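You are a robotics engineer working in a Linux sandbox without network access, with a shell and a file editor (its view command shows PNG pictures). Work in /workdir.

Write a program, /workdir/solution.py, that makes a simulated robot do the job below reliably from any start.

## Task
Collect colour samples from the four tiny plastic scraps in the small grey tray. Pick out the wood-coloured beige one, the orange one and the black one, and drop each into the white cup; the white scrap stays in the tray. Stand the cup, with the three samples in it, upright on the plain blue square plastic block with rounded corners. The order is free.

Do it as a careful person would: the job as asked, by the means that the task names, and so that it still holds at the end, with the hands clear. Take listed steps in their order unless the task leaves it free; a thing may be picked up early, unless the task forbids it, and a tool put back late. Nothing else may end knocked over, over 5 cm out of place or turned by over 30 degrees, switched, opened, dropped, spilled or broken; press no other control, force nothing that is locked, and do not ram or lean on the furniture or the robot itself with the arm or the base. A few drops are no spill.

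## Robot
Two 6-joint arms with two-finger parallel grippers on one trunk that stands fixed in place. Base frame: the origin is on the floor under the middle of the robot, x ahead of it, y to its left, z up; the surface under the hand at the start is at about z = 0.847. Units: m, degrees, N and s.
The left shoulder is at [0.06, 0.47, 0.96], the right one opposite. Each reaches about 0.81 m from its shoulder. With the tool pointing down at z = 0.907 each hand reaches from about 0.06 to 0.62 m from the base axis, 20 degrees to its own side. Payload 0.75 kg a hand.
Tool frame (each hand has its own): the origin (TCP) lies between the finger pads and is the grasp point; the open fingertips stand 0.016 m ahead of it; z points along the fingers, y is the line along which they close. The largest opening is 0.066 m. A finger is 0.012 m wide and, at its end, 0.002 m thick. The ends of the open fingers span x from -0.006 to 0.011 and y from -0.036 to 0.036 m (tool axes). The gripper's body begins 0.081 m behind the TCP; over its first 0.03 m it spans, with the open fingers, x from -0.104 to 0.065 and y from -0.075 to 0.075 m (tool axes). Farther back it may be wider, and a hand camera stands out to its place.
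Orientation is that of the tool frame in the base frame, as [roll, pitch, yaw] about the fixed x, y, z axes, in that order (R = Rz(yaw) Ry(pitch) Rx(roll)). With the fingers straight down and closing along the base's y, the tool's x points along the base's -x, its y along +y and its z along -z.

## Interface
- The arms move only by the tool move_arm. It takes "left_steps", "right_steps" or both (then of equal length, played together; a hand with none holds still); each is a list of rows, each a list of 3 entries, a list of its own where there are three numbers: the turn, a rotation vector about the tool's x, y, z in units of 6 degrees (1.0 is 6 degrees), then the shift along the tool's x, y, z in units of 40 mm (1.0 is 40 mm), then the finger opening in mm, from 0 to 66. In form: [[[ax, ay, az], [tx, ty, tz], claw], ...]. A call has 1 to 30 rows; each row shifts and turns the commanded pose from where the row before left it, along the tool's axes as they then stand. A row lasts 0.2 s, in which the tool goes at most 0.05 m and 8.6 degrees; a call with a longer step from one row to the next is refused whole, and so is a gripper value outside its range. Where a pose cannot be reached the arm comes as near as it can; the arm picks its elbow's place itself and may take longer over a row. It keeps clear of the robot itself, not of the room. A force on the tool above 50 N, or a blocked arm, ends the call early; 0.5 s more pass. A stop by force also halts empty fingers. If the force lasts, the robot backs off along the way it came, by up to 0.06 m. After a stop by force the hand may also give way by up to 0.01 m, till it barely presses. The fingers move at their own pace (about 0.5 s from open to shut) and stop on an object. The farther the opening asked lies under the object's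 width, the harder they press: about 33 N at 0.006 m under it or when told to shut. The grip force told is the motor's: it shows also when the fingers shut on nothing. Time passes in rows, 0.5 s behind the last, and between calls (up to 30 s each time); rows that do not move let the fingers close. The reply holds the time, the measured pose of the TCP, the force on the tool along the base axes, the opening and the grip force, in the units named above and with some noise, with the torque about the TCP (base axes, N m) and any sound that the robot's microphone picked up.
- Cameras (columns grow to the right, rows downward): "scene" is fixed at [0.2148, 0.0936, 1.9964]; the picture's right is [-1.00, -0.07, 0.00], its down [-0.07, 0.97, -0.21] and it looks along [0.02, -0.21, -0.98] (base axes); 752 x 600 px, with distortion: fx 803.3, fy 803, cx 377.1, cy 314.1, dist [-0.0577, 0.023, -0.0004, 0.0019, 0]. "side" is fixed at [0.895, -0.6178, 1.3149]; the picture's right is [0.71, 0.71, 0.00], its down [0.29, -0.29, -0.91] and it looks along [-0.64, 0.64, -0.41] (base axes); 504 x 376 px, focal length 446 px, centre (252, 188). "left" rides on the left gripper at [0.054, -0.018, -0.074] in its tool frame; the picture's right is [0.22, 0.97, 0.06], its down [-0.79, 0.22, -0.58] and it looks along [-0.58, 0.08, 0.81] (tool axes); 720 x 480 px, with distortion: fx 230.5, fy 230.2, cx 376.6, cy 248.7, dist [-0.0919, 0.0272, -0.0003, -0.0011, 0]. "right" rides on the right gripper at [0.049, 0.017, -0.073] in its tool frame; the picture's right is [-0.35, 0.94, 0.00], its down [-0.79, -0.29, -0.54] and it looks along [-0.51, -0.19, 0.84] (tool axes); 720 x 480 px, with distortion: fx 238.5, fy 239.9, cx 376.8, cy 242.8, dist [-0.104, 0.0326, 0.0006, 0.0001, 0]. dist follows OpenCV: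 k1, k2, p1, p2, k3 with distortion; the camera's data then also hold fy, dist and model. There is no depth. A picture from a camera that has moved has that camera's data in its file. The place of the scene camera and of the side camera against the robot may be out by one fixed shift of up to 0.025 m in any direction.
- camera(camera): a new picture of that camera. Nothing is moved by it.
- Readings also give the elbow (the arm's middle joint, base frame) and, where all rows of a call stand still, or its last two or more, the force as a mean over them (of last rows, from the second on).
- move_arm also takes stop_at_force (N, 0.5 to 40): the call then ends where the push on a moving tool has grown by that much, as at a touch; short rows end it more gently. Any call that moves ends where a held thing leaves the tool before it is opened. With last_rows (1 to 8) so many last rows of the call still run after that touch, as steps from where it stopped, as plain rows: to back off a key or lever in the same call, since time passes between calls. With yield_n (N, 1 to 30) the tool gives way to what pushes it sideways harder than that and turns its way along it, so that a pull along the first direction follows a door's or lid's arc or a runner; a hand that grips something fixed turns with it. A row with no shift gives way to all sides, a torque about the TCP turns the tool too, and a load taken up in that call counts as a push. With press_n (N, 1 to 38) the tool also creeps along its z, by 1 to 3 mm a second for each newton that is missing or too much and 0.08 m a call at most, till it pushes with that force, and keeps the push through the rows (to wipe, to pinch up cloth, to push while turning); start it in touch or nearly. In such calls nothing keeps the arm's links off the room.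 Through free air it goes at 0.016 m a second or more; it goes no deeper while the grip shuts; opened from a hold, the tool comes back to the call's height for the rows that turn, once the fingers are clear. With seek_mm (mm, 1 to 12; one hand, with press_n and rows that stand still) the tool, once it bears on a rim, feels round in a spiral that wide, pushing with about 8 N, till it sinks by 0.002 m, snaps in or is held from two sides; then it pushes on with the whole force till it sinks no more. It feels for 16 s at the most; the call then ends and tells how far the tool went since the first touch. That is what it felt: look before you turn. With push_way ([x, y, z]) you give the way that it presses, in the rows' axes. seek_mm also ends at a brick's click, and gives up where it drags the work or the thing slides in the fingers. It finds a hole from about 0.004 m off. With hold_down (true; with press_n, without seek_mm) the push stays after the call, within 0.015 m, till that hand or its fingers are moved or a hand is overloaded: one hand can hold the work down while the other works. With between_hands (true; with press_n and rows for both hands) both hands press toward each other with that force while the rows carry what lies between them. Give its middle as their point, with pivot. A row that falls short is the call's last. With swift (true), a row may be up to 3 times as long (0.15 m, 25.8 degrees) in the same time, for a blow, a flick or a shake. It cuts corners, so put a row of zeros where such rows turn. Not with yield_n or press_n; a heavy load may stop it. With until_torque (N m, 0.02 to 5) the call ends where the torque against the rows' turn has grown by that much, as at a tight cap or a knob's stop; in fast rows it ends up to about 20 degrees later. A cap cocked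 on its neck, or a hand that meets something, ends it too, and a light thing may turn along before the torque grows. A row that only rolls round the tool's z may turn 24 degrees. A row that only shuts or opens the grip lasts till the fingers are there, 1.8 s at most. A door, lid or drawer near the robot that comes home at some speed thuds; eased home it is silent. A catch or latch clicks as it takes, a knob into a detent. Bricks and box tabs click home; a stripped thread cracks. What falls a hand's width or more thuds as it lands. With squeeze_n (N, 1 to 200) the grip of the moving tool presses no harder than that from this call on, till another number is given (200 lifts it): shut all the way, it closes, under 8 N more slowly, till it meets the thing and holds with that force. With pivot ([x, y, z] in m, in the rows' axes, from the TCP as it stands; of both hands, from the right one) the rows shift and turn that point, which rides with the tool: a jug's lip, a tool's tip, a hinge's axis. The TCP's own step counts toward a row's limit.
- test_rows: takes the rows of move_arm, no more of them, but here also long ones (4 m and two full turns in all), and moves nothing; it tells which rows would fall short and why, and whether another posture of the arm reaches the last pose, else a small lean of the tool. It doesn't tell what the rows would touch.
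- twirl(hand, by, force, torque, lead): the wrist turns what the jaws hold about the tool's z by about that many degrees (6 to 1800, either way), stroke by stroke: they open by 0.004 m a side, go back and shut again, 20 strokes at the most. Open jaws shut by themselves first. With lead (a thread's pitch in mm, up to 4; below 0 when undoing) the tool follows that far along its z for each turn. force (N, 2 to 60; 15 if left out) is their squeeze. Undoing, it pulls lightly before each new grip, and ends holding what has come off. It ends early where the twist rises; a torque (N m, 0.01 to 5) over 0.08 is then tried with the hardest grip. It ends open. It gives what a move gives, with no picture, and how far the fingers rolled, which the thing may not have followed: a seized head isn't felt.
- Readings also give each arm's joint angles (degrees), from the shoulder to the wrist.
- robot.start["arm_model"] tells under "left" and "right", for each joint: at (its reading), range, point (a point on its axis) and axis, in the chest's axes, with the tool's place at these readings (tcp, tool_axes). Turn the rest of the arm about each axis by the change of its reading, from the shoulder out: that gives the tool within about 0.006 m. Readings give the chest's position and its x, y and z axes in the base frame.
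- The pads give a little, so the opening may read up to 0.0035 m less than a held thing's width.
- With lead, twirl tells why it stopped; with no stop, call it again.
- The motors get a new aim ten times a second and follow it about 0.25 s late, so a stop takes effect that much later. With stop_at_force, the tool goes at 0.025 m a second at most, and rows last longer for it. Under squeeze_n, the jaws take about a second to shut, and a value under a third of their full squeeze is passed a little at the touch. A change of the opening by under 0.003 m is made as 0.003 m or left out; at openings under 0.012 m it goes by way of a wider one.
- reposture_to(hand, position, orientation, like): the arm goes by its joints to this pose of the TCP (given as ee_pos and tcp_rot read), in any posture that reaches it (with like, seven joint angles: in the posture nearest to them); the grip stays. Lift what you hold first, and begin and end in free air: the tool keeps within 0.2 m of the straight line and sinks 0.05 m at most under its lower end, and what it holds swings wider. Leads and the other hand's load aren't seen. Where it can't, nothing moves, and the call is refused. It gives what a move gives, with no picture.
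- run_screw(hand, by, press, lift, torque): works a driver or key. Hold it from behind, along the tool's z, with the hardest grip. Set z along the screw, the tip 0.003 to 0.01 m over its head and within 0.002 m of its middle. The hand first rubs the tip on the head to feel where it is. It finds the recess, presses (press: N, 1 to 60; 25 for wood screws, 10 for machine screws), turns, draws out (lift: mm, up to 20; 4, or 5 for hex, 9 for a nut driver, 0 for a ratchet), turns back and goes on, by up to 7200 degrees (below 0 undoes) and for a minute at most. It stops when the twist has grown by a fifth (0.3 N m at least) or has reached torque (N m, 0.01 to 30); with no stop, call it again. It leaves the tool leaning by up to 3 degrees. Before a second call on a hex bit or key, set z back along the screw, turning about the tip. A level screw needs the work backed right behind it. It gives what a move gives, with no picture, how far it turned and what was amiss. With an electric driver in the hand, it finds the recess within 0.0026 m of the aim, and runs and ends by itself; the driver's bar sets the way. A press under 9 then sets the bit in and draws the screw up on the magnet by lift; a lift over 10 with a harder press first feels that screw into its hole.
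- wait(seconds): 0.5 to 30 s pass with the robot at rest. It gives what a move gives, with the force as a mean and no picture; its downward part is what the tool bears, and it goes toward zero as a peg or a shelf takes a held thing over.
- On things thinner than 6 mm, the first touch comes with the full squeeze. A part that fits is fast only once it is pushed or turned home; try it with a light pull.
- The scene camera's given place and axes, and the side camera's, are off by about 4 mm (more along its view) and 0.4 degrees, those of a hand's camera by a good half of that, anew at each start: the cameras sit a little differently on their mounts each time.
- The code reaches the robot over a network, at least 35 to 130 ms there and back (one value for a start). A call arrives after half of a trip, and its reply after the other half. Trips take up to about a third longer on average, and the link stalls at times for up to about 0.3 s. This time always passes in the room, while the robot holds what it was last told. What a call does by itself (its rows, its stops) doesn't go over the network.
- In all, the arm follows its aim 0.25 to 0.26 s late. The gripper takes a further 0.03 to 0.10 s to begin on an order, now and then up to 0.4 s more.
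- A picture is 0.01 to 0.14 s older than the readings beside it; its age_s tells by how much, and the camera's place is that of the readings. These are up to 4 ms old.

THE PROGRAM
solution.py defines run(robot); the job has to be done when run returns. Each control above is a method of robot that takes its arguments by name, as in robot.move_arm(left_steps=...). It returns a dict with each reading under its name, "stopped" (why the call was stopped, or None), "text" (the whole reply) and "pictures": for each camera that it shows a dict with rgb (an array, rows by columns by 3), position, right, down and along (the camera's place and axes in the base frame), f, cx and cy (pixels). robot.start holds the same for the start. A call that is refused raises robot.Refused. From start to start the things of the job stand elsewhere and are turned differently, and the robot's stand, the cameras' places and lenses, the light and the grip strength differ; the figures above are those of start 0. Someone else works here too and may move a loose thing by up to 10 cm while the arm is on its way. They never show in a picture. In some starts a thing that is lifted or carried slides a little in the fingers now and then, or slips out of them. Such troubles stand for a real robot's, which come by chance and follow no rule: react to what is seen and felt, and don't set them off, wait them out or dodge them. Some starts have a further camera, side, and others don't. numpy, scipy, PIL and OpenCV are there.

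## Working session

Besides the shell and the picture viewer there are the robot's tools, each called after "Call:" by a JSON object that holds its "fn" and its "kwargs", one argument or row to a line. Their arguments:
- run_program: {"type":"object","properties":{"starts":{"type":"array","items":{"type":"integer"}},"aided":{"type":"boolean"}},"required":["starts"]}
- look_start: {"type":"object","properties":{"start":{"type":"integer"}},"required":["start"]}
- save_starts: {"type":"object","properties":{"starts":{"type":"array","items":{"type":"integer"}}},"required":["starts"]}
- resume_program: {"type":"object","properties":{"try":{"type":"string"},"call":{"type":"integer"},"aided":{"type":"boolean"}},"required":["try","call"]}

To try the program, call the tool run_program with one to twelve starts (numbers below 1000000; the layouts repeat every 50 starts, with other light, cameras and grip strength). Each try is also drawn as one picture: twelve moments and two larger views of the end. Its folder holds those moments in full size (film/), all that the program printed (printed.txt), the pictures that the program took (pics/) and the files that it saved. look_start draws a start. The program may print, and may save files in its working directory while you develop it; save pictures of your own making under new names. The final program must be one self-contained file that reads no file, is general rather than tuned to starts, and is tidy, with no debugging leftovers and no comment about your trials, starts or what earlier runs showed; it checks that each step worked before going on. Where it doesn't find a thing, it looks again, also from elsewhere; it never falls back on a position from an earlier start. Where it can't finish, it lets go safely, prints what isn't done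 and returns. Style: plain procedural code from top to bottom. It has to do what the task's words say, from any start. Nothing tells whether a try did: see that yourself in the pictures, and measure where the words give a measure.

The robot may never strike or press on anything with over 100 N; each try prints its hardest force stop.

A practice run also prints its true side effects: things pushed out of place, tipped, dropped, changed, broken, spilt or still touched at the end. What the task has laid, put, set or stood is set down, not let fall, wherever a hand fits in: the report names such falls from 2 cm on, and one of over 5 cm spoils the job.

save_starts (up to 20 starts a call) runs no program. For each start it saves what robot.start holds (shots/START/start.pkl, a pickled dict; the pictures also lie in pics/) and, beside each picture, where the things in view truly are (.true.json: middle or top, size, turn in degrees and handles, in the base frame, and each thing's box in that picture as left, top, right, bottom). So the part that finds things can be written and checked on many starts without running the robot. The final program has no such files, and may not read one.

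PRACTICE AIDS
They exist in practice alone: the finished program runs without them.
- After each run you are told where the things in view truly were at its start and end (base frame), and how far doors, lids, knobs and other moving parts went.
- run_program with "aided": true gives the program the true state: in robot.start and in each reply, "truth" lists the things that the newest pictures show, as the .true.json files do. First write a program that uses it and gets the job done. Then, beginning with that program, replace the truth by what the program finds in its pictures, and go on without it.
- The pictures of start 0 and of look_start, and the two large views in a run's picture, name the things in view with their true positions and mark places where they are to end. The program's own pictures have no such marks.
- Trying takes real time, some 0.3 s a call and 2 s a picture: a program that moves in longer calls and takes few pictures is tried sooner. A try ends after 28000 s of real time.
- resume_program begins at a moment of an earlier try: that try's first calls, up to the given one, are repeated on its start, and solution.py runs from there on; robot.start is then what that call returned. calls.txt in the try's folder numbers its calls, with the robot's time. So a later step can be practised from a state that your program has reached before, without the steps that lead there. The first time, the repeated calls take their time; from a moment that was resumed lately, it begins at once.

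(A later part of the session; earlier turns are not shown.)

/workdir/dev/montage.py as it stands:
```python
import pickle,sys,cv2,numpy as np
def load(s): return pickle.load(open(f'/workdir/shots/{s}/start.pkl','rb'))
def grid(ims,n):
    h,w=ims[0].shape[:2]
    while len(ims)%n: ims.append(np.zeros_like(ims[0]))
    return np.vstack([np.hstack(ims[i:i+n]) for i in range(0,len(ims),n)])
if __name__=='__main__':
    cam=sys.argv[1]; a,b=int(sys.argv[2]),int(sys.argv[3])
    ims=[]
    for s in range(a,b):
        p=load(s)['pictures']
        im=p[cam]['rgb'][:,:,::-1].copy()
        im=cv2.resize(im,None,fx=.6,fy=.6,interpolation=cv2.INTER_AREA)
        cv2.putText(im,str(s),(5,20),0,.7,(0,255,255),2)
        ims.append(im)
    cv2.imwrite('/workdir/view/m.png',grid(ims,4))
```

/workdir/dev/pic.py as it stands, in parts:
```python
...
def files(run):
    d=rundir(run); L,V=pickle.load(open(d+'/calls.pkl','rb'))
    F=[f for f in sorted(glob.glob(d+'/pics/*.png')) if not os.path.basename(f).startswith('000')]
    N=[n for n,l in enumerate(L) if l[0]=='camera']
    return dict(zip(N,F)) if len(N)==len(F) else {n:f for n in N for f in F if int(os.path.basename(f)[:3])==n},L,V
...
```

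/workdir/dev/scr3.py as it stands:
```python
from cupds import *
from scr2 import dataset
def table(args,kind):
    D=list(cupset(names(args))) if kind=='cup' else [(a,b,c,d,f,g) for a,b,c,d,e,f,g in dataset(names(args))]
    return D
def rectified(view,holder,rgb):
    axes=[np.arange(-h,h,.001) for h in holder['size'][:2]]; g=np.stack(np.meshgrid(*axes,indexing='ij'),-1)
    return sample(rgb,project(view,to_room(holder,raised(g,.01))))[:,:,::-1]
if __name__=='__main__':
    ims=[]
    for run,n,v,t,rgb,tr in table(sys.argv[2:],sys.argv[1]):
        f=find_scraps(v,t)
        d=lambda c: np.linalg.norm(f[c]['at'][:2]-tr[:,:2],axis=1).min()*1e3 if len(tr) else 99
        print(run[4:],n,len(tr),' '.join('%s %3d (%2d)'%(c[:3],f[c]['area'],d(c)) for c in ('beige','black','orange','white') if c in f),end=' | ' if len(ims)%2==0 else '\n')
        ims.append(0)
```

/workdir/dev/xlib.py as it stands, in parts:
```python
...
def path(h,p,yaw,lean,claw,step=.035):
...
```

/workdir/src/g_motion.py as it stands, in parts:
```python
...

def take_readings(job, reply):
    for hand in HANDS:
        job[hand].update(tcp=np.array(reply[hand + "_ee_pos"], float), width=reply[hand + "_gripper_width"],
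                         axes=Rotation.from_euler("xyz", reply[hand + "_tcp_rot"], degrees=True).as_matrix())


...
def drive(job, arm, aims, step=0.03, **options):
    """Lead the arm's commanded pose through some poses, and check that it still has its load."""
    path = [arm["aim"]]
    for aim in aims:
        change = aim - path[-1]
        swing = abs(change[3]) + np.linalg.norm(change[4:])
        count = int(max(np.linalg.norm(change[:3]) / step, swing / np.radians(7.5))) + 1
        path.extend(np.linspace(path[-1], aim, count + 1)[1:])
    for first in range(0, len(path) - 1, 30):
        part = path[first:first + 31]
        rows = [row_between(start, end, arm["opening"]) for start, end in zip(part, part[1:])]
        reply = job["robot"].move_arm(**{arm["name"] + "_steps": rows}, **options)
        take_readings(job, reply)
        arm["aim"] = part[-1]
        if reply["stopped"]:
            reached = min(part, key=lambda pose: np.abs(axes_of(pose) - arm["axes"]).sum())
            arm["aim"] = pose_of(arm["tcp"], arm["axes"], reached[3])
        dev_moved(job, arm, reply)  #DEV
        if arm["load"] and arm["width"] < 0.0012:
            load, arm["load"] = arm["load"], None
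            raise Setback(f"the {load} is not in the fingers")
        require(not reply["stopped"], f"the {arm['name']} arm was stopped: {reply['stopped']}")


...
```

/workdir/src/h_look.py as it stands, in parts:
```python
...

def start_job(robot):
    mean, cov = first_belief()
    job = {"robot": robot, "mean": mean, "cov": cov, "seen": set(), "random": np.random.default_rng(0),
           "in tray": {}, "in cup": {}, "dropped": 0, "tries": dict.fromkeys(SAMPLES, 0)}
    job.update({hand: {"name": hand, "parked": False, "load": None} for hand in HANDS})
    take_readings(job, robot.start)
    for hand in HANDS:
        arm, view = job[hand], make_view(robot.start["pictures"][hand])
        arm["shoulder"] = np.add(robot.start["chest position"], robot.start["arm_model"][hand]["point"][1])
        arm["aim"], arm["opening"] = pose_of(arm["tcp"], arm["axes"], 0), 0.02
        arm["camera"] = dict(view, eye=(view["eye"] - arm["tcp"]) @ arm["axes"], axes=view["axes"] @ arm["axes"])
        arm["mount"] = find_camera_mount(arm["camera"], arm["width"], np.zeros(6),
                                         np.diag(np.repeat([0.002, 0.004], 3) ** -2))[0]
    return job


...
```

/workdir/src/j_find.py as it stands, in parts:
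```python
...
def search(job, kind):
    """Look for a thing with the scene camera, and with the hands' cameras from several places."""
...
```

```bash
cd /workdir && cat dev/lg.sh dev/hooks.py dev/sum.py dev/tr.py dev/pic.py dev/ed.py; ls runs | tail -30
```

```text
#!/bin/bash
awk -v a=$2 -v b=$3 '$1+0>b{exit} $1+0>=a{f=1} f{print}' /workdir/runs/$1/dev.txt | cut -c1-${4:-200}


# ---- development hooks
import pickle, time, inspect, traceback, io
np.set_printoptions(precision=1, suppress=True, linewidth=220)
DEV = {"log": [], "out": io.StringIO(), "n": 0, "views": []}
def dev_say(*a): print(*a, file=DEV["out"])
def dev_moved(job, arm, reply):
    who = [f.function for f in inspect.stack(0)[2:5]]
    h = arm["name"]
    dev_say("%3d t%.0f %s %s" % (DEV["n"], reply["t"], h[0], "<".join(who)), np.round(true_pose(job, arm) * [1e3, 1e3, 1e3, 57.3, 57.3, 57.3] - [0, 0, 1e3 * job["mean"][0], 0, 0, 0]).astype(int).tolist(),
            "lag", (read_pose(arm) - arm["aim"])[:3] * 1e3, "F", np.round(reply[h + "_contact_force"]).astype(int).tolist(), "w%.1f g%.0f" % (arm["width"] * 1e3, reply[h + "_gripper_force"]), reply["stopped"] or "",
            *[l for l in reply["text"].split("\n") if not l.startswith(("t:", "left", "right", "chest"))])
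def dev_located(job, view, kind, fits, best):
    t = thing_from(job, kind, best["mean"])
    dev_say("%3d   %s sees %s %d/%d score %.2f" % (DEV["n"], view["name"], kind, [f is best for f in fits].index(True), len(fits), best["score"]), "m%.2f v%.2f c%.0f" % tuple(best["dbg"][:3]), t["foot"] * 1e3, "%.0f" % np.degrees(t["yaw"]), t["size"] * 1e3, "err", best["mean"][SLOTS[view["name"]]] * [1e3, 1e3, 1e3, 57, 57, 57])
def dev_scraps(job, view, found, kind="tray"):
    dev_say("%3d   scraps" % DEV["n"], " ".join("%s a%.0f (%.1f %.1f)" % (c[:3], f["area"], *(f["at"][:2] * 1e3)) for c, f in found.items()))
    v = corrected(view, job["mean"])
    DEV["views"].append(dict(n=DEV["n"], view={k: v[k] for k in v if k not in ("tone", "free")}, free=np.packbits(v["free"] > 0.5), thing=known(job, kind)))
class DevRobot:
    def __init__(s, r): s.r = r; s.start = r.start; s.Refused = r.Refused; s.keep("start", {}, r.start)
    def keep(s, name, kw, r):
        DEV["log"].append((name, kw, dict(r, pictures={c: dict(p, rgb=None) for c, p in r.get("pictures", {}).items()})))
    def __getattr__(s, name):
        def call(**kw):
            r = getattr(s.r, name)(**kw); DEV["n"] += 1; s.keep(name, kw, r); return r
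        return call
plain_run = run
def run(robot):
    try: plain_run(DevRobot(robot))
    except Exception: print(traceback.format_exc()[-600:]); dev_say(traceback.format_exc())
    finally:
        pickle.dump((DEV["log"], DEV["views"]), open("calls.pkl", "wb")); open("dev.txt", "w").write(DEV["out"].getvalue())
"""summary of runs: setbacks, scores, truth jumps"""
import sys,glob,pickle,numpy as np,re
for d in sorted((f for a in sys.argv[1:] for f in glob.glob(f'/workdir/runs/{a}*')),key=lambda f:(f.split('_')[0],int(f.split('start')[1]))):
    t=open(d+'/dev.txt').read(); L=t.split('\n')
    sc=lambda k:[float(x) for x in re.findall(r'(?:left|right) sees %s \S+ score (\S+)'%k,t)] or [9]
    miss=[[float(x) for x in m.split()] for m in re.findall(r'ease miss \[(.*)\]\n[^\n]* grip<',t)]
    over=min(float(m.split()[2]) for m in re.findall(r'ease miss \[(.*)\]',t))
    print(d.split('/')[-1],'min tray %.2f cup %.2f block %.2f'%tuple(min(sc(k)) for k in ('tray','cup','block')),'free',t.count('free left'),'search',t.count('<search'),'cost',' '.join(re.findall(r'chose \S+ \S+ (\d+)',t)),'grips',' '.join(re.findall(r' grip<.* w(\S+) ',t)),'miss',' '.join('%.0f/%.0f'%(np.hypot(*m[:2]),m[2]) for m in miss),'over',over)
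    for i,l in enumerate(L):
        if l.startswith(('SETBACK','Traceback')): print('    ',L[i-1][:170]); print('    ',l[:150])
import pickle,sys,numpy as np
L,V=pickle.load(open(f'/workdir/runs/{sys.argv[1]}/calls.pkl','rb'))
lo,hi=(int(sys.argv[2]),int(sys.argv[3])) if len(sys.argv)>2 else (0,9999)
seen=set()
for n,(name,kw,r) in enumerate(L):
    for t in r.get('truth',[]):
        if 'centre' in t and t['name'] in ('purge scrap','scrap tray','desiccant cup','weighing riser'):
            k=(t['name'].split()[-1],tuple(int(round(1e3*c)) for c in t['centre']),t['yaw'],t['tilt'])
            if k not in seen and lo<=n<=hi: print(n,*k,t['size'] if n==0 else '')
            seen.add(k)
"""pic.py ncols scale run n n n [run n n ...] : pictures by dev call number"""
import sys,pickle,glob,os,cv2,numpy as np
sys.path.insert(0,'/workdir/dev')
from montage import grid
def rundir(r): return sorted(glob.glob(f'/workdir/runs/*{r}' if 'start' in str(r) else f'/workdir/runs/*_start{r}'))[-1]
def files(run):
    d=rundir(run); L,V=pickle.load(open(d+'/calls.pkl','rb'))
    F=[f for f in sorted(glob.glob(d+'/pics/*.png')) if not os.path.basename(f).startswith('000')]
    N=[n for n,l in enumerate(L) if l[0]=='camera']
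    return dict(zip(N,F)) if len(N)==len(F) else {n:f for n in N for f in F if int(os.path.basename(f)[:3])==n},L,V
if __name__=='__main__':
    ims=[]; sc=float(sys.argv[2])
    for a in sys.argv[3:]:
        if 'start' in a: F=files(a)[0]; run=a; continue
        if int(a) not in F: print('no picture',a); continue
        im=cv2.resize(cv2.imread(F[int(a)]),(int(720*sc),int(480*sc)),interpolation=cv2.INTER_AREA if sc<1 else cv2.INTER_CUBIC)
        cv2.putText(im,f'{run} {a}',(5,18),0,.55,(0,255,255),1); ims.append(im)
    cv2.imwrite('/workdir/view/m.png',grid(ims,int(sys.argv[1])))
def sub(f,*pairs):
    s=open('/workdir/src/'+f).read()
    for a,b in zip(pairs[::2],pairs[1::2]):
        assert s.count(a)==1,(f,a,s.count(a)); s=s.replace(a,b)
    open('/workdir/src/'+f,'w').write(s)
def cut(f,a,b,new=''):
    s=open('/workdir/src/'+f).read(); i=s.index(a); j=s.index(b,i) if b else len(s); open('/workdir/src/'+f,'w').write(s[:i]+new+s[j:])
011_start2
011_start20
011_start22
011_start4
011_start7
011_start9
012_start2
013_start10
013_start13
013_start14
013_start15
013_start17
013_start18
013_start20
013_start22
013_start27
013_start4
013_start7
013_start9
014_start4
015_start13
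015_start14
015_start17
015_start28
015_start29
015_start31
015_start32
015_start35
015_start7
015_start8
```

```bash
cd /workdir && dev/lg.sh 015_start13 45 110 | cut -c1-200
```

```text
 45 t82 l go_through<travel<close_in [543, 5, 116, -53, 23, -24] lag [0.2 1.7 6.5] F [-3, 4, 3] w13.4 g11 
 46   left sees cup 0/3 score 0.73 m0.93 v0.33 c0 [537.2   6.7 865.1] 0 [35.5 35.5 69.3] err [ 1.3  1.3 -2.4  3.6 -1.3 -2.5]
 47 t84 l ease_to<drop_in_cup<collect_samples [543, 3, 95, -54, 21, -19] lag [0.6 1.8 2. ] F [-26, 25, -9] w13.4 g11 
   ease miss [ 0.1 -0.2 11.6]
 48 t85 l ease_to<drop_in_cup<collect_samples [545, 3, 74, -53, 20, -19] lag [ 2.1  1.1 -7.4] F [18, -17, 7] w13.4 g11 
   ease miss [ 1.5 -0.8 -9.4]
 49   left sees cup 0/3 score 0.67 m0.76 v0.69 c2 [537.7   6.6 865.1] 0 [35.5 35.5 69.2] err [ 0.   1.5 -1.8  4.1 -2.  -2.4]
 50 t86 l ease_to<drop_in_cup<collect_samples [541, 1, 46, -53, 20, -18] lag [ -0.8  -1.4 -23.8] F [30, -30, 2] w13.4 g10 
   ease miss [ -2.9  -2.6 -15.9]
 51 t88 l release<drop_in_cup<collect_samples [540, 1, 46, -53, 20, -19] lag [ -1.3  -1.1 -24.2] F [30, -29, 3] w22.4 g0 
  look left [ 93.6 -12.8 -33.9  35.6 -33.7  42.2] 8.6
  look right [-91.3 -17.9  25.4  35.9  13.3  21.9] 9.3
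 52 t93 l go_through<travel<close_in [571, 43, 127, 94, 34, -10] lag [  2.5  -0.9 -24.3] F [30, -27, 7] w22.4 g0 
 53   left sees cup 2/3 score 0.64 m0.70 v1.00 c3 [530.5   5.1 865.5] 0 [35.4 35.4 69.1] err [ 0.1  1.7 -0.7  3.1 -1.2 -2.5]
 53   scraps ora a100 (12.5 -13.8) bei a0 (-0.4 -0.4) whi a1 (-10.2 -12.4) bla a67 (-11.7 -1.9)
  look left [-175.6  -14.    -4.7    5.5   -7.1   57.3] 13.9
  look right [-91.4 -35.   31.5 100.  -29.4  54.3] 34.6
 54 t100 l go_through<travel<close_in [544, 144, 138, -101, 19, 2] lag [  1.3  -4.4 -18.5] F [18, -15, 2] w22.4 g0 
 55 t104 l go_through<travel<close_in [532, 185, 149, -176, 13, 8] lag [  0.6  -3.4 -18.2] F [10, -7, -1] w22.4 g0 
 56   left sees tray 0/1 score 0.90 m0.97 v0.76 c2 [537.5 180.6 865.4] -85 [66.6 47.6 41. ] err [-0.3  2.5 -1.4  3.4 -1.  -1.5]
 56   scraps ora a1 (-47.9 -26.8) bei a63 (-47.5 -24.3) whi a107 (42.4 11.1) bla a0 (-0.1 -0.1)
  plan left [-84.7  -0.9 -12.   -0.6   3.   30.8] 15.7
  plan right [30.3 39.9 19.9 -1.9 -3.8 30.4] 389.4
  drop left [-64.5  28.2   8.6   6.    5.6  -4.1] 18.1
  drop right [50.3 30.  -6.4  4.7 -6.1 -3. ] 18.5
  chose beige left 15.7
 57 t108 l go_through<travel<reach_into_tray [524, 227, 77, -84, -9, -2] lag [-1.  -0.4  6.2] F [3, -2, 6] w30.4 g0 
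 58   left sees tray 0/1 score 0.78 m0.87 v0.71 c5 [537.9 181.3 865.3] -85 [66.5 47.6 41.1] err [-1.5  0.4 -2.9  3.7 -0.9 -2.3]
 59 t110 l ease_to<reach_into_tray<take_from_tray [522, 226, 58, -85, -13, 0] lag [-1.7 -1.6  1.8] F [-33, 14, -7] w30.4 g0 
   ease miss [ 1.5 -1.2  9.3]
 60 t110 l ease_to<reach_into_tray<take_from_tray [520, 228, 30, -85, -14, 1] lag [ -2.7  -1.4 -17.5] F [35, -17, 3] w30.4 g0 
   ease miss [ -1.1   0.2 -19.3]
 61   left sees tray 0/3 score 0.57 m0.68 v0.62 c0 [537.9 181.3 865.3] -85 [66.6 47.6 41.2] err [-1.4  0.4 -2.6  3.8 -1.1 -2.5]
 62 t112 l ease_to<reach_into_tray<take_from_tray [517, 227, 25, -85, -13, 0] lag [ -1.5  -1.4 -18.3] F [32, -15, 2] w30.4 g0 
   ease miss [ 1.1 -0.2 -0.5]
 63   left sees tray 0/3 score 0.48 m0.58 v0.64 c0 [537.8 181.2 865.3] -85 [66.6 47.6 41.2] err [-1.3  0.5 -2.6  4.  -1.3 -2.7]
 64 t113 l ease_to<reach_into_tray<take_from_tray [514, 228, 17, -85, -13, 0] lag [ -0.9  -0.9 -17.9] F [31, -14, 1] w30.4 g0 
   ease miss [2.2 0.4 9.2]
 65 t114 l ease_to<reach_into_tray<take_from_tray [513, 228, 12, -85, -13, 0] lag [ -0.6  -0.4 -18.5] F [26, -11, 0] w30.4 g0 
   ease miss [1.4 0.5 4. ]
 66 t115 l ease_to<reach_into_tray<take_from_tray [511, 228, 8, -85, -13, 0] lag [ -1.3   0.5 -18. ] F [31, -14, 0] w30.4 g0 
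   ease miss [-0.8  0.9  0.5]
 67 t116 l grip<lift_scrap<take_from_tray [510, 227, 8, -85, -13, 0] lag [ -2.4  -0.7 -13.7] F [18, -7, 0] w5.6 g0 
 68 t118 l go_through<lift_scrap<take_from_tray [517, 225, 74, -85, -11, -2] lag [-3.  -2.8 -9.3] F [-19, 7, -8] w0.0 g8 
SETBACK the beige scrap is not in the fingers
 70 t122 l go_through<park<park_arms [83, 216, 203, -86, 0, 0] lag [ 3.2 -3.5 -1.8] F [2, -10, 2] w0.0 g8 
 71   scene sees block 0/1 score 1.00 m1.00 v1.00 c0 [453.2 -99.3 865.3] -9 [57.1 57.1 31. ] err [ -6.5  -1.9 -24.4  -0.1   0.1  -0. ]
 71   scene sees cup 1/3 score 0.76 m0.76 v1.00 c3 [533.1   6.  865.1] 0 [35.4 35.4 69.1] err [ -7.8  -2.2 -23.7  -0.1   0.   -0.1]
 71   scene sees tray 0/1 score 0.97 m0.97 v1.00 c1 [537.8 181.2 865. ] -85 [66.6 47.6 41.2] err [ -7.7  -2.1 -23.6  -0.1   0.   -0.2]
  look left [-178.6  -15.6  -11.7   17.7  -19.9   59.2] 11.5
  look right [-92.8 -34.2  30.2  93.6 -40.9  43.2] 36.3
 72 t127 l go_through<travel<close_in [515, 200, 170, -180, 16, 11] lag [-4.7 -0.7  2. ] F [-24, 17, -13] w0.0 g7 
 73   left sees tray 0/1 score 0.95 m0.99 v0.87 c2 [537.7 181.1 865.2] -85 [66.6 47.6 41.2] err [-0.8  1.3 -1.4  4.4 -1.6 -1.6]
 73   scraps ora a10 (-48.0 -29.5) bei a117 (-47.6 -28.4) whi a130 (42.2 11.1) bla a1 (58.2 -41.2)
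  plan left [ 4.8 -0.2 17.8 -0.4 -0.8 26.1] 24.7
  plan right [30.  39.9 19.9  2.1 -2.  29.4] 395.9
  drop left [-59.6  30.6   3.9   9.    2.5  -6. ] 17.1
  drop right [41.7 31.4  9.5  6.4  5.9 -3.6] 18.2
  chose beige left 24.7
  free left [15.4  0.1 11.4  0.1  0. ] 0.8
  free right [32.6 39.9 34.2  0.7 -1.7] 328.8
 74 t134 l go_through<travel<reach_into_tray [508, 213, 121, 16, -1, 10] lag [-0.3 -3.1  2. ] F [2, -2, 5] w0.0 g8 
 75 t135 l go_through<travel<reach_into_tray [507, 213, 77, 16, -3, 11] lag [-1.1 -3.1  6.2] F [6, -4, 7] w0.0 g7 
 76   left sees tray 0/3 score 0.73 m0.89 v0.47 c1 [537.5 181.2 865. ] -85 [66.6 47.6 41.2] err [ 0.4  1.2 -0.4  4.1 -1.2 -1.8]
 77 t137 l ease_to<reach_into_tray<free_scrap [508, 216, 57, 16, -4, 11] lag [-0.6 -3.9 -0.6] F [12, -8, 6] w0.0 g8 
   ease miss [ 1.6 -3.9  8. ]
 78 t138 l ease_to<reach_into_tray<free_scrap [504, 219, 33, 15, -5, 12] lag [ -3.4  -4.5 -17.1] F [28, -18, 1] w0.0 g8 
   ease miss [ -2.9  -0.5 -16.4]
 79   left sees tray 0/3 score 0.33 m0.52 v0.36 c1 [537.3 181.2 865. ] -85 [66.6 47.6 41.2] err [ 1.2  1.4  0.1  4.1 -0.9 -2.2]
 80 t139 l ease_to<reach_into_tray<free_scrap [507, 223, 34, 15, -4, 11] lag [ -3.   -4.  -16.6] F [27, -17, 2] w0.0 g7 
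   ease miss [0.6 0.3 0.4]
 81   left sees tray 0/3 score 0.43 m0.64 v0.31 c1 [537.4 181.2 865. ] -85 [66.6 47.6 41.2] err [ 1.1  1.3  0.2  4.2 -0.8 -2.4]
 82 t141 l ease_to<reach_into_tray<free_scrap [505, 224, 26, 15, -4, 11] lag [ -3.4  -3.4 -16.4] F [26, -15, 2] w0.0 g8 
   ease miss [ 0.1 -1.8  9.8]
 83 t142 l ease_to<reach_into_tray<free_scrap [506, 225, 25, 15, -4, 11] lag [ -2.6  -3.2 -12.3] F [23, -14, 3] w0.0 g8 
   ease miss [ 1.  -0.8  9. ]
 84 t142 l ease_to<reach_into_tray<free_scrap [507, 226, 21, 16, -3, 11] lag [ -1.2  -2.4 -11.6] F [22, -12, 2] w0.0 g8 
   ease miss [ 1.7 -0.1  5.2]
 85 t143 l ease_to<reach_into_tray<free_scrap [505, 227, 15, 16, -3, 11] lag [ -1.1  -1.7 -13. ] F [22, -13, 0] w0.0 g8 
   ease miss [ 0.   0.8 -1.4]
 86 t144 l free_scrap<take_from_tray<collect_samples [505, 227, 15, 16, -3, 11] lag [ -1.4  -1.4 -13.6] F [-1, 1, -6] w0.0 g8 
 87 t145 l free_scrap<take_from_tray<collect_samples [504, 226, 16, 16, -3, 11] lag [ -2.9   0.4 -13.6] F [-9, 7, -7] w6.0 g0 
 88 t146 l free_scrap<take_from_tray<collect_samples [506, 223, 23, 16, -3, 11] lag [-1.7  1.1 -7.1] F [-15, 10, -6] w13.9 g0 
 89 t147 l free_scrap<take_from_tray<collect_samples [507, 220, 25, 16, -2, 11] lag [-2.2  1.1 -2.5] F [-18, 11, -3] w21.1 g0 
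 90 t148 l free_scrap<take_from_tray<collect_samples [508, 214, 25, 16, -2, 11] lag [-1.6 -1.3  0.8] F [-24, 16, -5] w28.1 g0 
  look left [ -8.4   2.2 -28.2  -0.1 -33.1  57.5] 12.1
  look right [-91.3 -34.   34.2  95.2 -17.1  30.2] 36.6
 91 t152 l go_through<travel<close_in [535, 147, 149, -8, -5, -28] lag [  2.6  -1.7 -17.5] F [29, -14, 7] w28.1 g0 
 92   left sees tray 2/3 score 0.51 m0.62 v0.85 c21 [540.  180.8 864.3] -85 [66.9 47.8 41.2] err [ 1.5  3.1 -7.1  1.9 -0.8 -2.8]
 92   scraps ora a5 (-47.2 -29.6) bei a126 (-47.2 -30.4) whi a144 (43.4 10.8) bla a0 (-0.4 -0.3)
  plan left [ 4.6 -2.  19.9 -0.4 -0.1 25.9] 22.8
  plan right [28.6 39.9 19.9  2.7 -2.7 28.1] 405.2
  drop left [-30.4  29.7  -4.    9.8  -2.   -5.8] 17.2
  drop right [54.  32.6  2.   9.5  1.9 -4.6] 17.7
  chose beige left 22.8
 93 t155 l go_through<travel<reach_into_tray [510, 202, 74, 5, 2, 17] lag [ 0.3 -1.7  2.8] F [-20, 14, -5] w25.0 g0 
 94   left sees tray 0/3 score 0.41 m0.50 v0.68 c19 [539.4 176.9 863.9] -85 [67.  47.9 41.3] err [ 2.1  3.3 -1.4 -0.1 -1.4 -2.2]
SETBACK the tray does not show under the hand
 96 t160 l go_through<park<park_arms [81, 215, 202, -85, 0, 0] lag [ 1.2 -5.3 -3.2] F [2, -14, 6] w25.0 g0 
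 97   scene sees block 0/1 score 1.00 m1.00 v1.00 c0 [ 452.8 -100.3  864.3] -9 [57.4 57.3 31.1] err [ -7.6  -2.4 -21.7  -0.1  -0.   -0.2]
 97   scene sees cup 0/1 score 0.75 m0.75 v1.00 c0 [533.5   5.5 864.3] 0 [35.5 35.5 69.3] err [ -7.9  -2.3 -21.6  -0.1  -0.   -0.2]
 97   scene sees tray 0/1 score 0.98 m0.98 v1.00 c1 [538.2 181.2 864.3] -85 [66.9 47.8 41.2] err [ -7.9  -2.2 -21.7  -0.1  -0.   -0.1]
  look left [-175.2  -17.    -6.6   27.9  -65.5   57.8] 15.3
  look right [-82.3 -32.2  26.9  84.2 -85.3  59.7] 38.1
 98 t164 l go_through<travel<close_in [500, 246, 168, -176, 17, 6] lag [-5.4  1.9  0.9] F [-18, 11, -10] w25.0 g0 
 99   left sees tray 0/1 score 0.97 m0.99 v0.93 c4 [538.  180.9 864.5] -85 [66.8 47.8 41.2] err [ 1.   5.6 -4.5  2.8 -1.3 -1.8]
 99   scraps ora a0 (-47.8 -26.0) bei a95 (-48.7 -29.6) whi a120 (42.6 10.7) bla a0 (-53.1 -42.3)
  plan left [ 5.1 -0.9 18.6  0.6 -0.6 24.9] 27.9
  plan right [28.3 39.9 19.9  3.3 -2.3 30.8] 398.6
  drop left [-34.8  30.5  -3.7   9.6  -2.2  -5.8] 17.2
  drop right [21.8 29.6 11.8  6.5  6.6 -3.1] 18.6
  chose beige left 27.9
  free left [ 6.6 -1.8 11.5  0.1  0.1] 0.8
  free right [33.  39.9 34.2  1.4 -2.7] 334.4
100 t172 l go_through<travel<reach_into_tray [507, 212, 78, 7, -3, 11] lag [-0.7 -4.6  6.7] F [4, -4, 6] w0.0 g15 
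101   left sees tray 0/3 score 0.71 m0.84 v0.57 c5 [538.2 181.4 864.3] -85 [66.9 47.8 41.2] err [ 0.7  3.2 -1.4  2.8 -1.  -1.9]
102 t174 l ease_to<reach_into_tray<free_scrap [506, 219, 47, 7, -5, 12] lag [ -1.7  -2.8 -12. ] F [25, -16, 4] w0.0 g15 
   ease miss [-0.1 -1.5 -2.4]
103   left sees tray 0/3 score 0.52 m0.71 v0.36 c1 [538.1 181.5 864.3] -85 [66.9 47.8 41.2] err [ 1.2  2.7 -1.   3.  -0.9 -2.2]
104 t175 l ease_to<reach_into_tray<free_scrap [505, 222, 29, 6, -4, 11] lag [ -2.2  -3.9 -17.4] F [27, -18, 2] w0.0 g15 
   ease miss [-0.5 -1.7 -5.3]
105   left sees tray 0/3 score 0.49 m0.69 v0.36 c1 [537.9 181.5 864.3] -84 [66.9 47.8 41.2] err [ 1.7  2.5 -1.   3.3 -0.6 -2.4]
106 t176 l ease_to<reach_into_tray<free_scrap [504, 225, 23, 6, -4, 11] lag [ -1.8  -4.  -16.4] F [25, -15, 1] w0.0 g14 
   ease miss [ 0.7 -1.8  7.2]
107 t177 l ease_to<reach_into_tray<free_scrap [504, 227, 19, 7, -4, 11] lag [ -1.3  -3.3 -17. ] F [26, -17, 0] w0.0 g14 
   ease miss [ 0.7 -0.1  3. ]
108 t178 l ease_to<reach_into_tray<free_scrap [504, 228, 19, 7, -4, 11] lag [ -0.6  -2.3 -13.7] F [25, -14, 0] w0.0 g15 
   ease miss [0.7 1.  3.3]
109 t179 l ease_to<reach_into_tray<free_scrap [505, 227, 19, 7, -4, 11] lag [  0.4  -2.3 -10.8] F [22, -12, 3] w0.0 g14 
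   ease miss [ 1.  -0.   2.9]
110 t180 l ease_to<reach_into_tray<free_scrap [504, 228, 15, 7, -4, 11] lag [  0.3  -1.8 -11.7] F [19, -12, 1] w0.0 g14 
   ease miss [-0.   0.5 -0.9]
```

```bash
cd /workdir && python3 dev/tr.py 015_start13 | head -70; python3 dev/pic.py 3 0.75 015_start13 56 58 61 63 73 81
```

```text
0 scrap (504, 227, 869) -49.0 0 [0.015, 0.015, 0.011]
0 cup (538, 4, 894) 8.0 0 [0.071, 0.069, 0.07]
0 scrap (518, 154, 869) -117.0 0 [0.015, 0.015, 0.011]
0 scrap (530, 193, 869) -123.0 0 [0.015, 0.015, 0.011]
0 riser (452, -103, 874) 81.0 0 [0.116, 0.116, 0.029]
0 tray (539, 181, 881) -85.0 0 [0.135, 0.097, 0.044]
0 scrap (553, 139, 869) -85.0 0 [0.015, 0.015, 0.011]
19 scrap (532, 195, 869) -123.0 0 
20 scrap (532, 195, 932) -123.0 1 
21 scrap (545, 1, 970) -154.0 33 
23 scrap (544, 0, 959) -153.0 30 
24 scrap (544, 0, 945) -153.0 29 
26 scrap (544, 0, 928) -154.0 28 
27 scrap (528, 4, 870) 11.0 90 
44 scrap (518, 154, 944) -116.0 0 
45 scrap (543, 2, 980) -161.0 33 
47 scrap (543, 2, 959) -162.0 29 
48 scrap (544, 1, 938) -162.0 28 
50 scrap (541, -2, 910) -162.0 28 
51 cup (534, 4, 894) 10.0 0 
51 scrap (547, -8, 869) 165.0 0 
51 scrap (523, 3, 870) 12.0 90 
67 scrap (506, 227, 869) -49.0 0 
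68 scrap (503, 226, 869) -45.0 0 
130 scrap (503, 227, 869) -46.0 0 
130 tray (538, 182, 881) -85.0 0 
131 scrap (500, 234, 869) -106.0 0 
131 scrap (553, 140, 869) -85.0 0 
157 scrap (500, 236, 869) -106.0 0 
157 tray (537, 185, 881) -86.0 0 
157 scrap (552, 141, 869) -86.0 0 
171 scrap (500, 237, 869) -106.0 0 
171 scrap (552, 142, 869) -86.0 0 
172 scrap (499, 237, 869) -106.0 0 
172 tray (537, 186, 881) -86.0 0 
172 scrap (551, 142, 869) -86.0 0 
173 scrap (499, 238, 869) -107.0 0 
173 tray (536, 187, 881) -86.0 0 
173 scrap (551, 143, 869) -86.0 0 
175 scrap (501, 240, 869) -108.0 0 
193 scrap (498, 240, 869) -107.0 0 
193 tray (533, 188, 881) -85.0 0 
193 scrap (549, 144, 869) -85.0 0 
206 scrap (496, 241, 869) -106.0 0 
206 tray (531, 189, 881) -85.0 0 
206 scrap (547, 145, 869) -85.0 0 
207 scrap (495, 242, 869) -107.0 0 
207 tray (529, 191, 881) -85.0 0 
207 scrap (546, 146, 869) -85.0 0 
208 scrap (496, 244, 869) -108.0 0 
208 tray (529, 193, 881) -86.0 0 
208 scrap (545, 148, 869) -86.0 0 
209 scrap (496, 241, 869) -111.0 0 
210 scrap (494, 245, 869) -117.0 0 
242 scrap (493, 245, 869) -116.0 0 
242 tray (528, 193, 881) -86.0 0 
243 tray (527, 194, 881) -86.0 0 
243 scrap (544, 148, 869) -86.0 0 
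244 scrap (544, 149, 869) -86.0 0 
246 scrap (492, 249, 869) -130.0 0 
247 scrap (491, 249, 869) -130.0 0 
247 tray (527, 195, 881) -86.0 0 
261 cup (531, 0, 896) 2.0 2 
261 scrap (542, -13, 871) 155.0 2 
261 scrap (519, 1, 871) 8.0 90 
262 cup (450, -104, 959) 1.0 1 
262 scrap (461, -118, 934) 154.0 1 
262 scrap (439, -103, 934) 6.0 91 
264 cup (449, -109, 948) 0.0 2 
264 scrap (460, -122, 923) 153.0 2 
```

View /workdir/view/m.png

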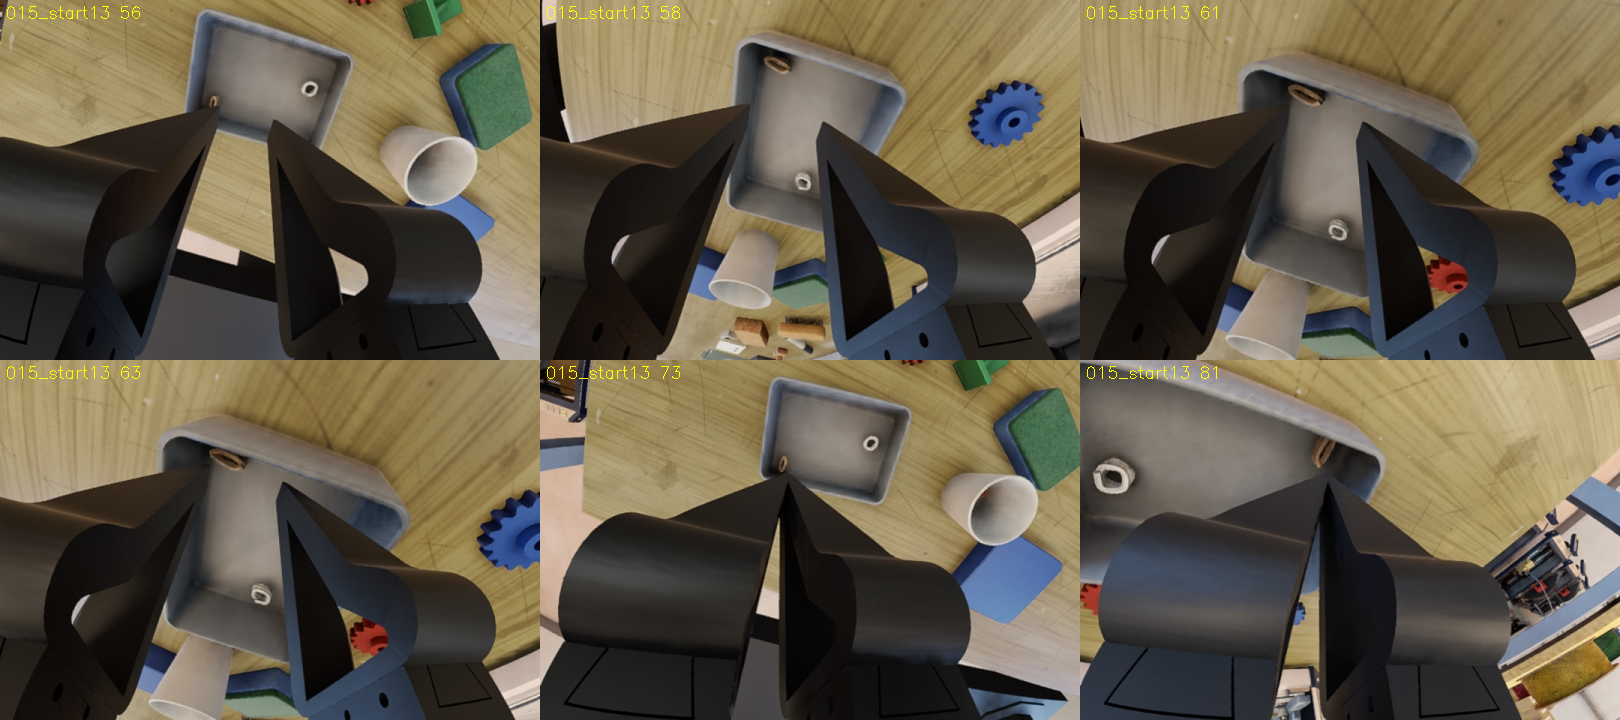

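```bash
cd /workdir && ls dev; cat dev/build.py; cat dev/rect.py; cat > dev/sz.py <<'E'
import sys,glob,pickle,numpy as np,re
np.set_printoptions(precision=1,suppress=True)
for d in sorted(f for a in sys.argv[1:] for f in glob.glob(f'/workdir/runs/{a}*')):
    L,V=pickle.load(open(d+'/calls.pkl','rb'))
    T={t['name']:t for t in L[0][2]['truth']}
    out=[]
    for kind,name in (('tray','scrap tray'),('cup','desiccant cup')):
        t=T[name]; v=[v for v in V if v['thing']['kind']==kind]
        if not v: continue
        for w in (v[0],v[-1]) if kind=='tray' else (v[-1],):
            out.append(str((w['thing']['size']*[2,2,1]-t['size'])*1e3))
    t=T['scrap tray']
    print(d.split('/')[-1],*out,'bench %.1f'%(1e3*(V[1]['thing']['foot'][2]-t['centre'][2]+t['size'][2]/2)),t['size'])
E
python3 dev/sz.py 013 015
```

```text
build.py
camerr.py
common.py
cupds.py
cupshape.py
cupv.py
data.py
ed.py
err1.py
fing.py
fing2.py
fingfit.py
fric.py
fric2.py
geo.py
handtest.py
hooks.py
lg.sh
montage.py
ov.py
pic.py
plans.py
rect.py
rect2.py
scenetest.py
scr0.py
scr1.py
scr2.py
scr3.py
scr4.py
shapefit.py
show.py
st2.py
stats.py
stray.py
sum.py
tr.py
x_drag.py
xlib.py
zoom.py
import glob,sys,re
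src=''.join(open(f).read() for f in sorted(glob.glob('/workdir/src/*.py')))
if 'final' in sys.argv: src=''.join(l for l in src.splitlines(True) if not l.rstrip().endswith('#DEV'))
else:
    for f in sys.argv[1:]: src+=open(f).read()
    src+=open('/workdir/dev/hooks.py').read()
compile(src,'s','exec'); open('/workdir/solution.py','w').write(src); print(len(src.splitlines()),'lines')
import dis,builtins,types
code=compile(src,'s','exec'); G={}; exec(code,G); used=set()
def walk(c):
    for i in dis.get_instructions(c):
        if i.opname in('LOAD_GLOBAL','LOAD_NAME'):
            used.add(i.argval)
            if i.argval not in G and not hasattr(builtins,i.argval): print('UNDEFINED',i.argval,'in',c.co_name)
    for k in c.co_consts:
        if isinstance(k,types.CodeType): walk(k)
walk(code); print('unused:',[k for k in G if k not in used and k not in('run','__builtins__','__doc__')])
from scr3 import *
want={}
for a in sys.argv[2:]:
    if 'start' in a: run=a; want[run]=[]
    else: want[run].append(int(a))
ims=[]
for run,n,v,t,rgb,tr in table(want,sys.argv[1]):
    if n not in want[run]: continue
    im=np.zeros((420,460,3),np.uint8)
    r=cv2.resize(np.uint8(255*(rectified(v,t,rgb).transpose(1,0,2)/255.)**.7),None,fx=3,fy=3,interpolation=cv2.INTER_CUBIC)
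    for c,f in find_scraps(v,t).items():
        p=np.int32((f['at'][:2]+t['size'][:2])*3000)
        if f['area']>12: cv2.circle(r,tuple(p),34,(0,255,0),1); cv2.putText(r,'%s%d'%(c[:2],f['area']),tuple(p+[-20,-36 if p[1]>60 else 48]),0,.5,(0,255,255),1)
    im=np.zeros((320,460,3),np.uint8); im[20:20+r.shape[0],:r.shape[1]]=r[:300,:460]; cv2.putText(im,f'{run} {n} eye {to_thing(t,v["eye"])*1e3}',(5,14),0,.45,(0,255,255),1); ims.append(im)
cv2.imwrite('/workdir/view/m.png',grid(ims,3))
013_start10 [2.5 1.4 0.1] [ 2.1  1.2 -0.2] [2.1 4.1 0.2] bench 0.5 [0.132, 0.095, 0.044]
013_start13 [1.2 0.1 1.7] [-0.7 -0.9 -2.8] [ 0.1  2.1 -0.6] bench 3.4 [0.135, 0.097, 0.044]
013_start14 [-0.3 -0.9  0.4] [-1.  -1.2 -2.2] [ 0.9  2.9 -1.1] bench 3.3 [0.14, 0.085, 0.042]
013_start15 [-0.6 -0.4 -2.7] [-1.4 -0.8 -1.4] [ 0.8  2.8 -0.3] bench 1.9 [0.144, 0.092, 0.046]
013_start17 [ 2.1 -0.1 -1.4] [ 1.4 -0.4 -4.2] [ 0.6  2.6 -0.3] bench 3.3 [0.137, 0.095, 0.044]
013_start18 [ 2.   0.9 -2.2] [ 2.8  1.5 -0.8] [ 0.3  2.3 -0.6] bench 1.5 [0.142, 0.089, 0.047]
013_start20 [ 0.3 -0.5  2.2] [-1.3 -1.6  0. ] [1.  3.  0.2] bench -0.2 [0.137, 0.091, 0.042]
013_start22 [0.4 0.5 0.4] [-0.9 -0.3  1. ] [ 0.3  2.3 -0.5] bench -0.4 [0.14, 0.085, 0.044]
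013_start27 [-2.3 -1.  -2.4] [-1.3 -0.3 -3.2] [-0.3  1.7 -1.2] bench 2.2 [0.151, 0.088, 0.047]
013_start4 [ 1.5  0.8 -2.5] [-0.2 -0.2 -2.3] [ 1.   3.  -0.2] bench 2.2 [0.134, 0.089, 0.048]
013_start7 [-0.4  0.1 -3.2] [-1.3 -0.4 -3.1] [ 1.6  3.6 -0.5] bench 3.3 [0.139, 0.09, 0.048]
013_start9 [ 3.4  1.6 -2.3] [ 1.1  0.1 -3.2] [0.9 2.9 0. ] bench 4.0 [0.135, 0.084, 0.048]
015_start13 [1.3 0.1 1.7] [-1.1 -1.3 -3.4] [-0.   2.  -0.6] bench 4.1 [0.135, 0.097, 0.044]
015_start14 [-0.7 -1.1  0.3] [-0.3 -0.7 -1.3] [ 1.6  3.6 -0.5] bench 2.6 [0.14, 0.085, 0.042]
015_start17 [ 1.8 -0.3 -1.6] [ 2.3  0.2 -4. ] [ 0.6  2.6 -0.3] bench 3.6 [0.137, 0.095, 0.044]
015_start28 [ 0.1  0.1 -0.2] [ 0.3  0.2 -2.5] [ 1.   3.  -0.1] bench 3.1 [0.134, 0.091, 0.044]
015_start29 [-1.6 -0.5  0.7] [-0.2  0.2 -0.5] [ 0.8  2.8 -0. ] bench 5.0 [0.14, 0.094, 0.042]
015_start31 [-0.7 -1.6  0.4] [-0.7 -1.1  3.2] [ 1.9  3.9 -0.1] bench 0.8 [0.133, 0.093, 0.042]
015_start32 [2.3 1.2 0.8] [ 1.4  0.8 -2. ] [ 0.7  2.7 -0.2] bench 4.0 [0.144, 0.094, 0.043]
015_start35 [ 2.6  0.8 -2.3] [-0.1 -0.7 -1.4] [-0.4  1.6 -2.4] bench 2.9 [0.136, 0.084, 0.046]
015_start7 [-0.7 -0.1 -3.2] [-1.2 -0.4 -3.5] [ 1.   3.  -1.1] bench 5.3 [0.139, 0.09, 0.048]
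015_start8 [ 0.9 -0.8  1. ] [-1.5 -2.5  1.4] [ 0.5  2.5 -1.5] bench -1.2 [0.133, 0.092, 0.042]
```

```bash
cd /workdir && cat dev/common.py | head -40; cat > dev/replay.py <<'E'
"""replay the looks of a run through the current estimator"""
import sys,glob,pickle,re,os,numpy as np,cv2
sys.path.insert(0,'/workdir/dev')
from pic import files
from montage import grid
np.set_printoptions(precision=1,suppress=True,linewidth=200)
def load(edit=None):
    src=''.join(open(f).read() for f in sorted(glob.glob('/workdir/src/*.py')))
    for a,b in (edit or []):
        assert a in src,a; src=src.replace(a,b)
    G={}; exec(compile(src,'s','exec'),G)
    G['dev_say']=G['dev_moved']=G['dev_scraps']=lambda *a,**k:None
    return G
class Fake:
    def __init__(s,run):
        s.F,s.L,_=files(run); d=os.path.dirname(next(iter(s.F.values()))); s.d=os.path.dirname(d)
        s.start=dict(s.L[0][2]); s.start['pictures']={c:dict(p,rgb=cv2.imread(f'{d}/000_{c}.png')[...,::-1]) for c,p in s.start['pictures'].items()}
    def camera(s,camera):
        r=s.L[s.n][2]; return dict(r,pictures={camera:dict(r['pictures'][camera],rgb=cv2.imread(s.F[s.n])[...,::-1])})
def replay(G,run,hi=9999):
    R=Fake(run); job=G['start_job'](R); last={}
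    G['dev_located']=lambda job,view,kind,fits,best:last.update(best=best,fits=fits)
    t=open(R.d+'/dev.txt').read(); m=re.search(r'(\d+) t\d+ . grip<take_cup',t); hi=min(hi,int(m.group(1))) if m else hi
    looks={}
    for n,cam,kind in re.findall(r'^ *(\d+) +(\w+) sees (\w+)',t,re.M): looks.setdefault(int(n),(cam,[]))[1].append(kind)
    for n,(name,kw,r) in enumerate(R.L):
        if n>hi: break
        if name=='move_arm': G['take_readings'](job,r)
        if n in looks:
            R.n=n; view=G['look'](job,looks[n][0])
            for kind in looks[n][1]:
                ok=G['locate'](job,view,kind); yield n,kind,ok,last['best'],job,view,R
if __name__=='__main__':
    G=load(); want={}; ims=[]
    for a in sys.argv[1:]:
        if 'start' in a: run=a; want[run]=[]
        else: want[run].append(int(a))
    for run in want:
        for n,kind,ok,best,job,view,R in replay(G,run,max(want[run])):
            if n in want[run]:
                im=cv2.resize(cv2.imread(R.F[n]),None,fx=3,fy=3,interpolation=cv2.INTER_CUBIC)
                v=G['corrected'](view,best['mean']); t=G['thing_from'](job,kind,best['mean'])
                P=(G['project'](v,G['outline'](t,G['to_thing'](t,v['eye']))[0])+.5)*3-.5
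                for p in P: cv2.circle(im,tuple(np.int32(np.clip(p,-9999,9999)*4)),6,(0,0,255),-1,cv2.LINE_AA,2)
                P=np.clip(P,0,[2159,1439]); lo=np.maximum(P.min(0)-40,0).astype(int); hi=(P.max(0)+40).astype(int)
                c=im[lo[1]:hi[1],lo[0]:hi[0]]; s=min(760/c.shape[1],560/c.shape[0]); c=cv2.resize(c,None,fx=s,fy=s,interpolation=cv2.INTER_AREA)
                o=np.zeros((561,761,3),np.uint8); o[:c.shape[0],:c.shape[1]]=c; cv2.putText(o,f'{run} {n} {best["score"]:.2f}',(5,18),0,.6,(0,255,255),2); ims.append(o)
    cv2.imwrite('/workdir/view/m.png',grid(ims,2))
E
python3 dev/replay.py 015_start13 63 79 92 94; nproc
```

```text
import sys; sys.path.insert(0,'/workdir/dev')
import glob
for _f in sorted(glob.glob('/workdir/src/*.py')): exec(compile(open(_f).read(),_f,'exec'))
from montage import load,grid; from data import views; import os,pickle,json,time
np.set_printoptions(precision=1,suppress=True,linewidth=200)
def readpose(st,h): return np.array(st[h+'_ee_pos']),Rotation.from_euler('xyz',st[h+'_tcp_rot'],degrees=True).as_matrix()
def toolview(pic,st,h):
    v=make_view(pic); P,R=readpose(st,h); v['eye']=R.T@(v['eye']-P); v['axes']=v['axes']@R; return v
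def mount(st,h):
    return find_camera_mount(toolview(st['pictures'][h],st,h),st[h+'_gripper_width'],np.zeros(6),np.diag(1/np.array([.002]*3+[.004]*3)**2))
def handview(pic,st,h,m):
    v=toolview(pic,st,h); v=shifted(v,m[:3],m[3:],v['eye']); mask_fingers(v,st[h+'_gripper_width']); P,R=readpose(st,h)
    v['eye']=P+R@v['eye']; v['axes']=v['axes']@R.T; v['tcp']=P; return v
NAME={'tray':'scrap tray','cup':'desiccant cup','block':'weighing riser'}
def truething(kind,t):
    s=t['size']; size=np.array([s[0]/2,s[1]/2,s[2]]); 
    if kind=='cup': size[0]=size[1]
    return dict(kind=kind,foot=np.r_[t['centre'][:2],t['foot_top_z'][0]],yaw=np.radians(t['yaw']),size=size,**{'on block':False})
def drawn(rgb,view,things,k=1):
    im=cv2.resize(rgb[:,:,::-1].copy(),None,fx=k,fy=k,interpolation=cv2.INTER_CUBIC)
    for t in things:
        for q in project(view,outline(t,to_thing(t,view['eye']))[0]): cv2.circle(im,tuple(np.int32(np.clip((q+.5)*k-.5,-999,9999)*8)),7,(0,0,255),-1,cv2.LINE_AA,3)
    return im
def crop(im,c,w,h): 
    return cv2.getRectSubPix(im,(w,h),(float(round(c[0]))+.5,float(round(c[1]))+.5))
2
```

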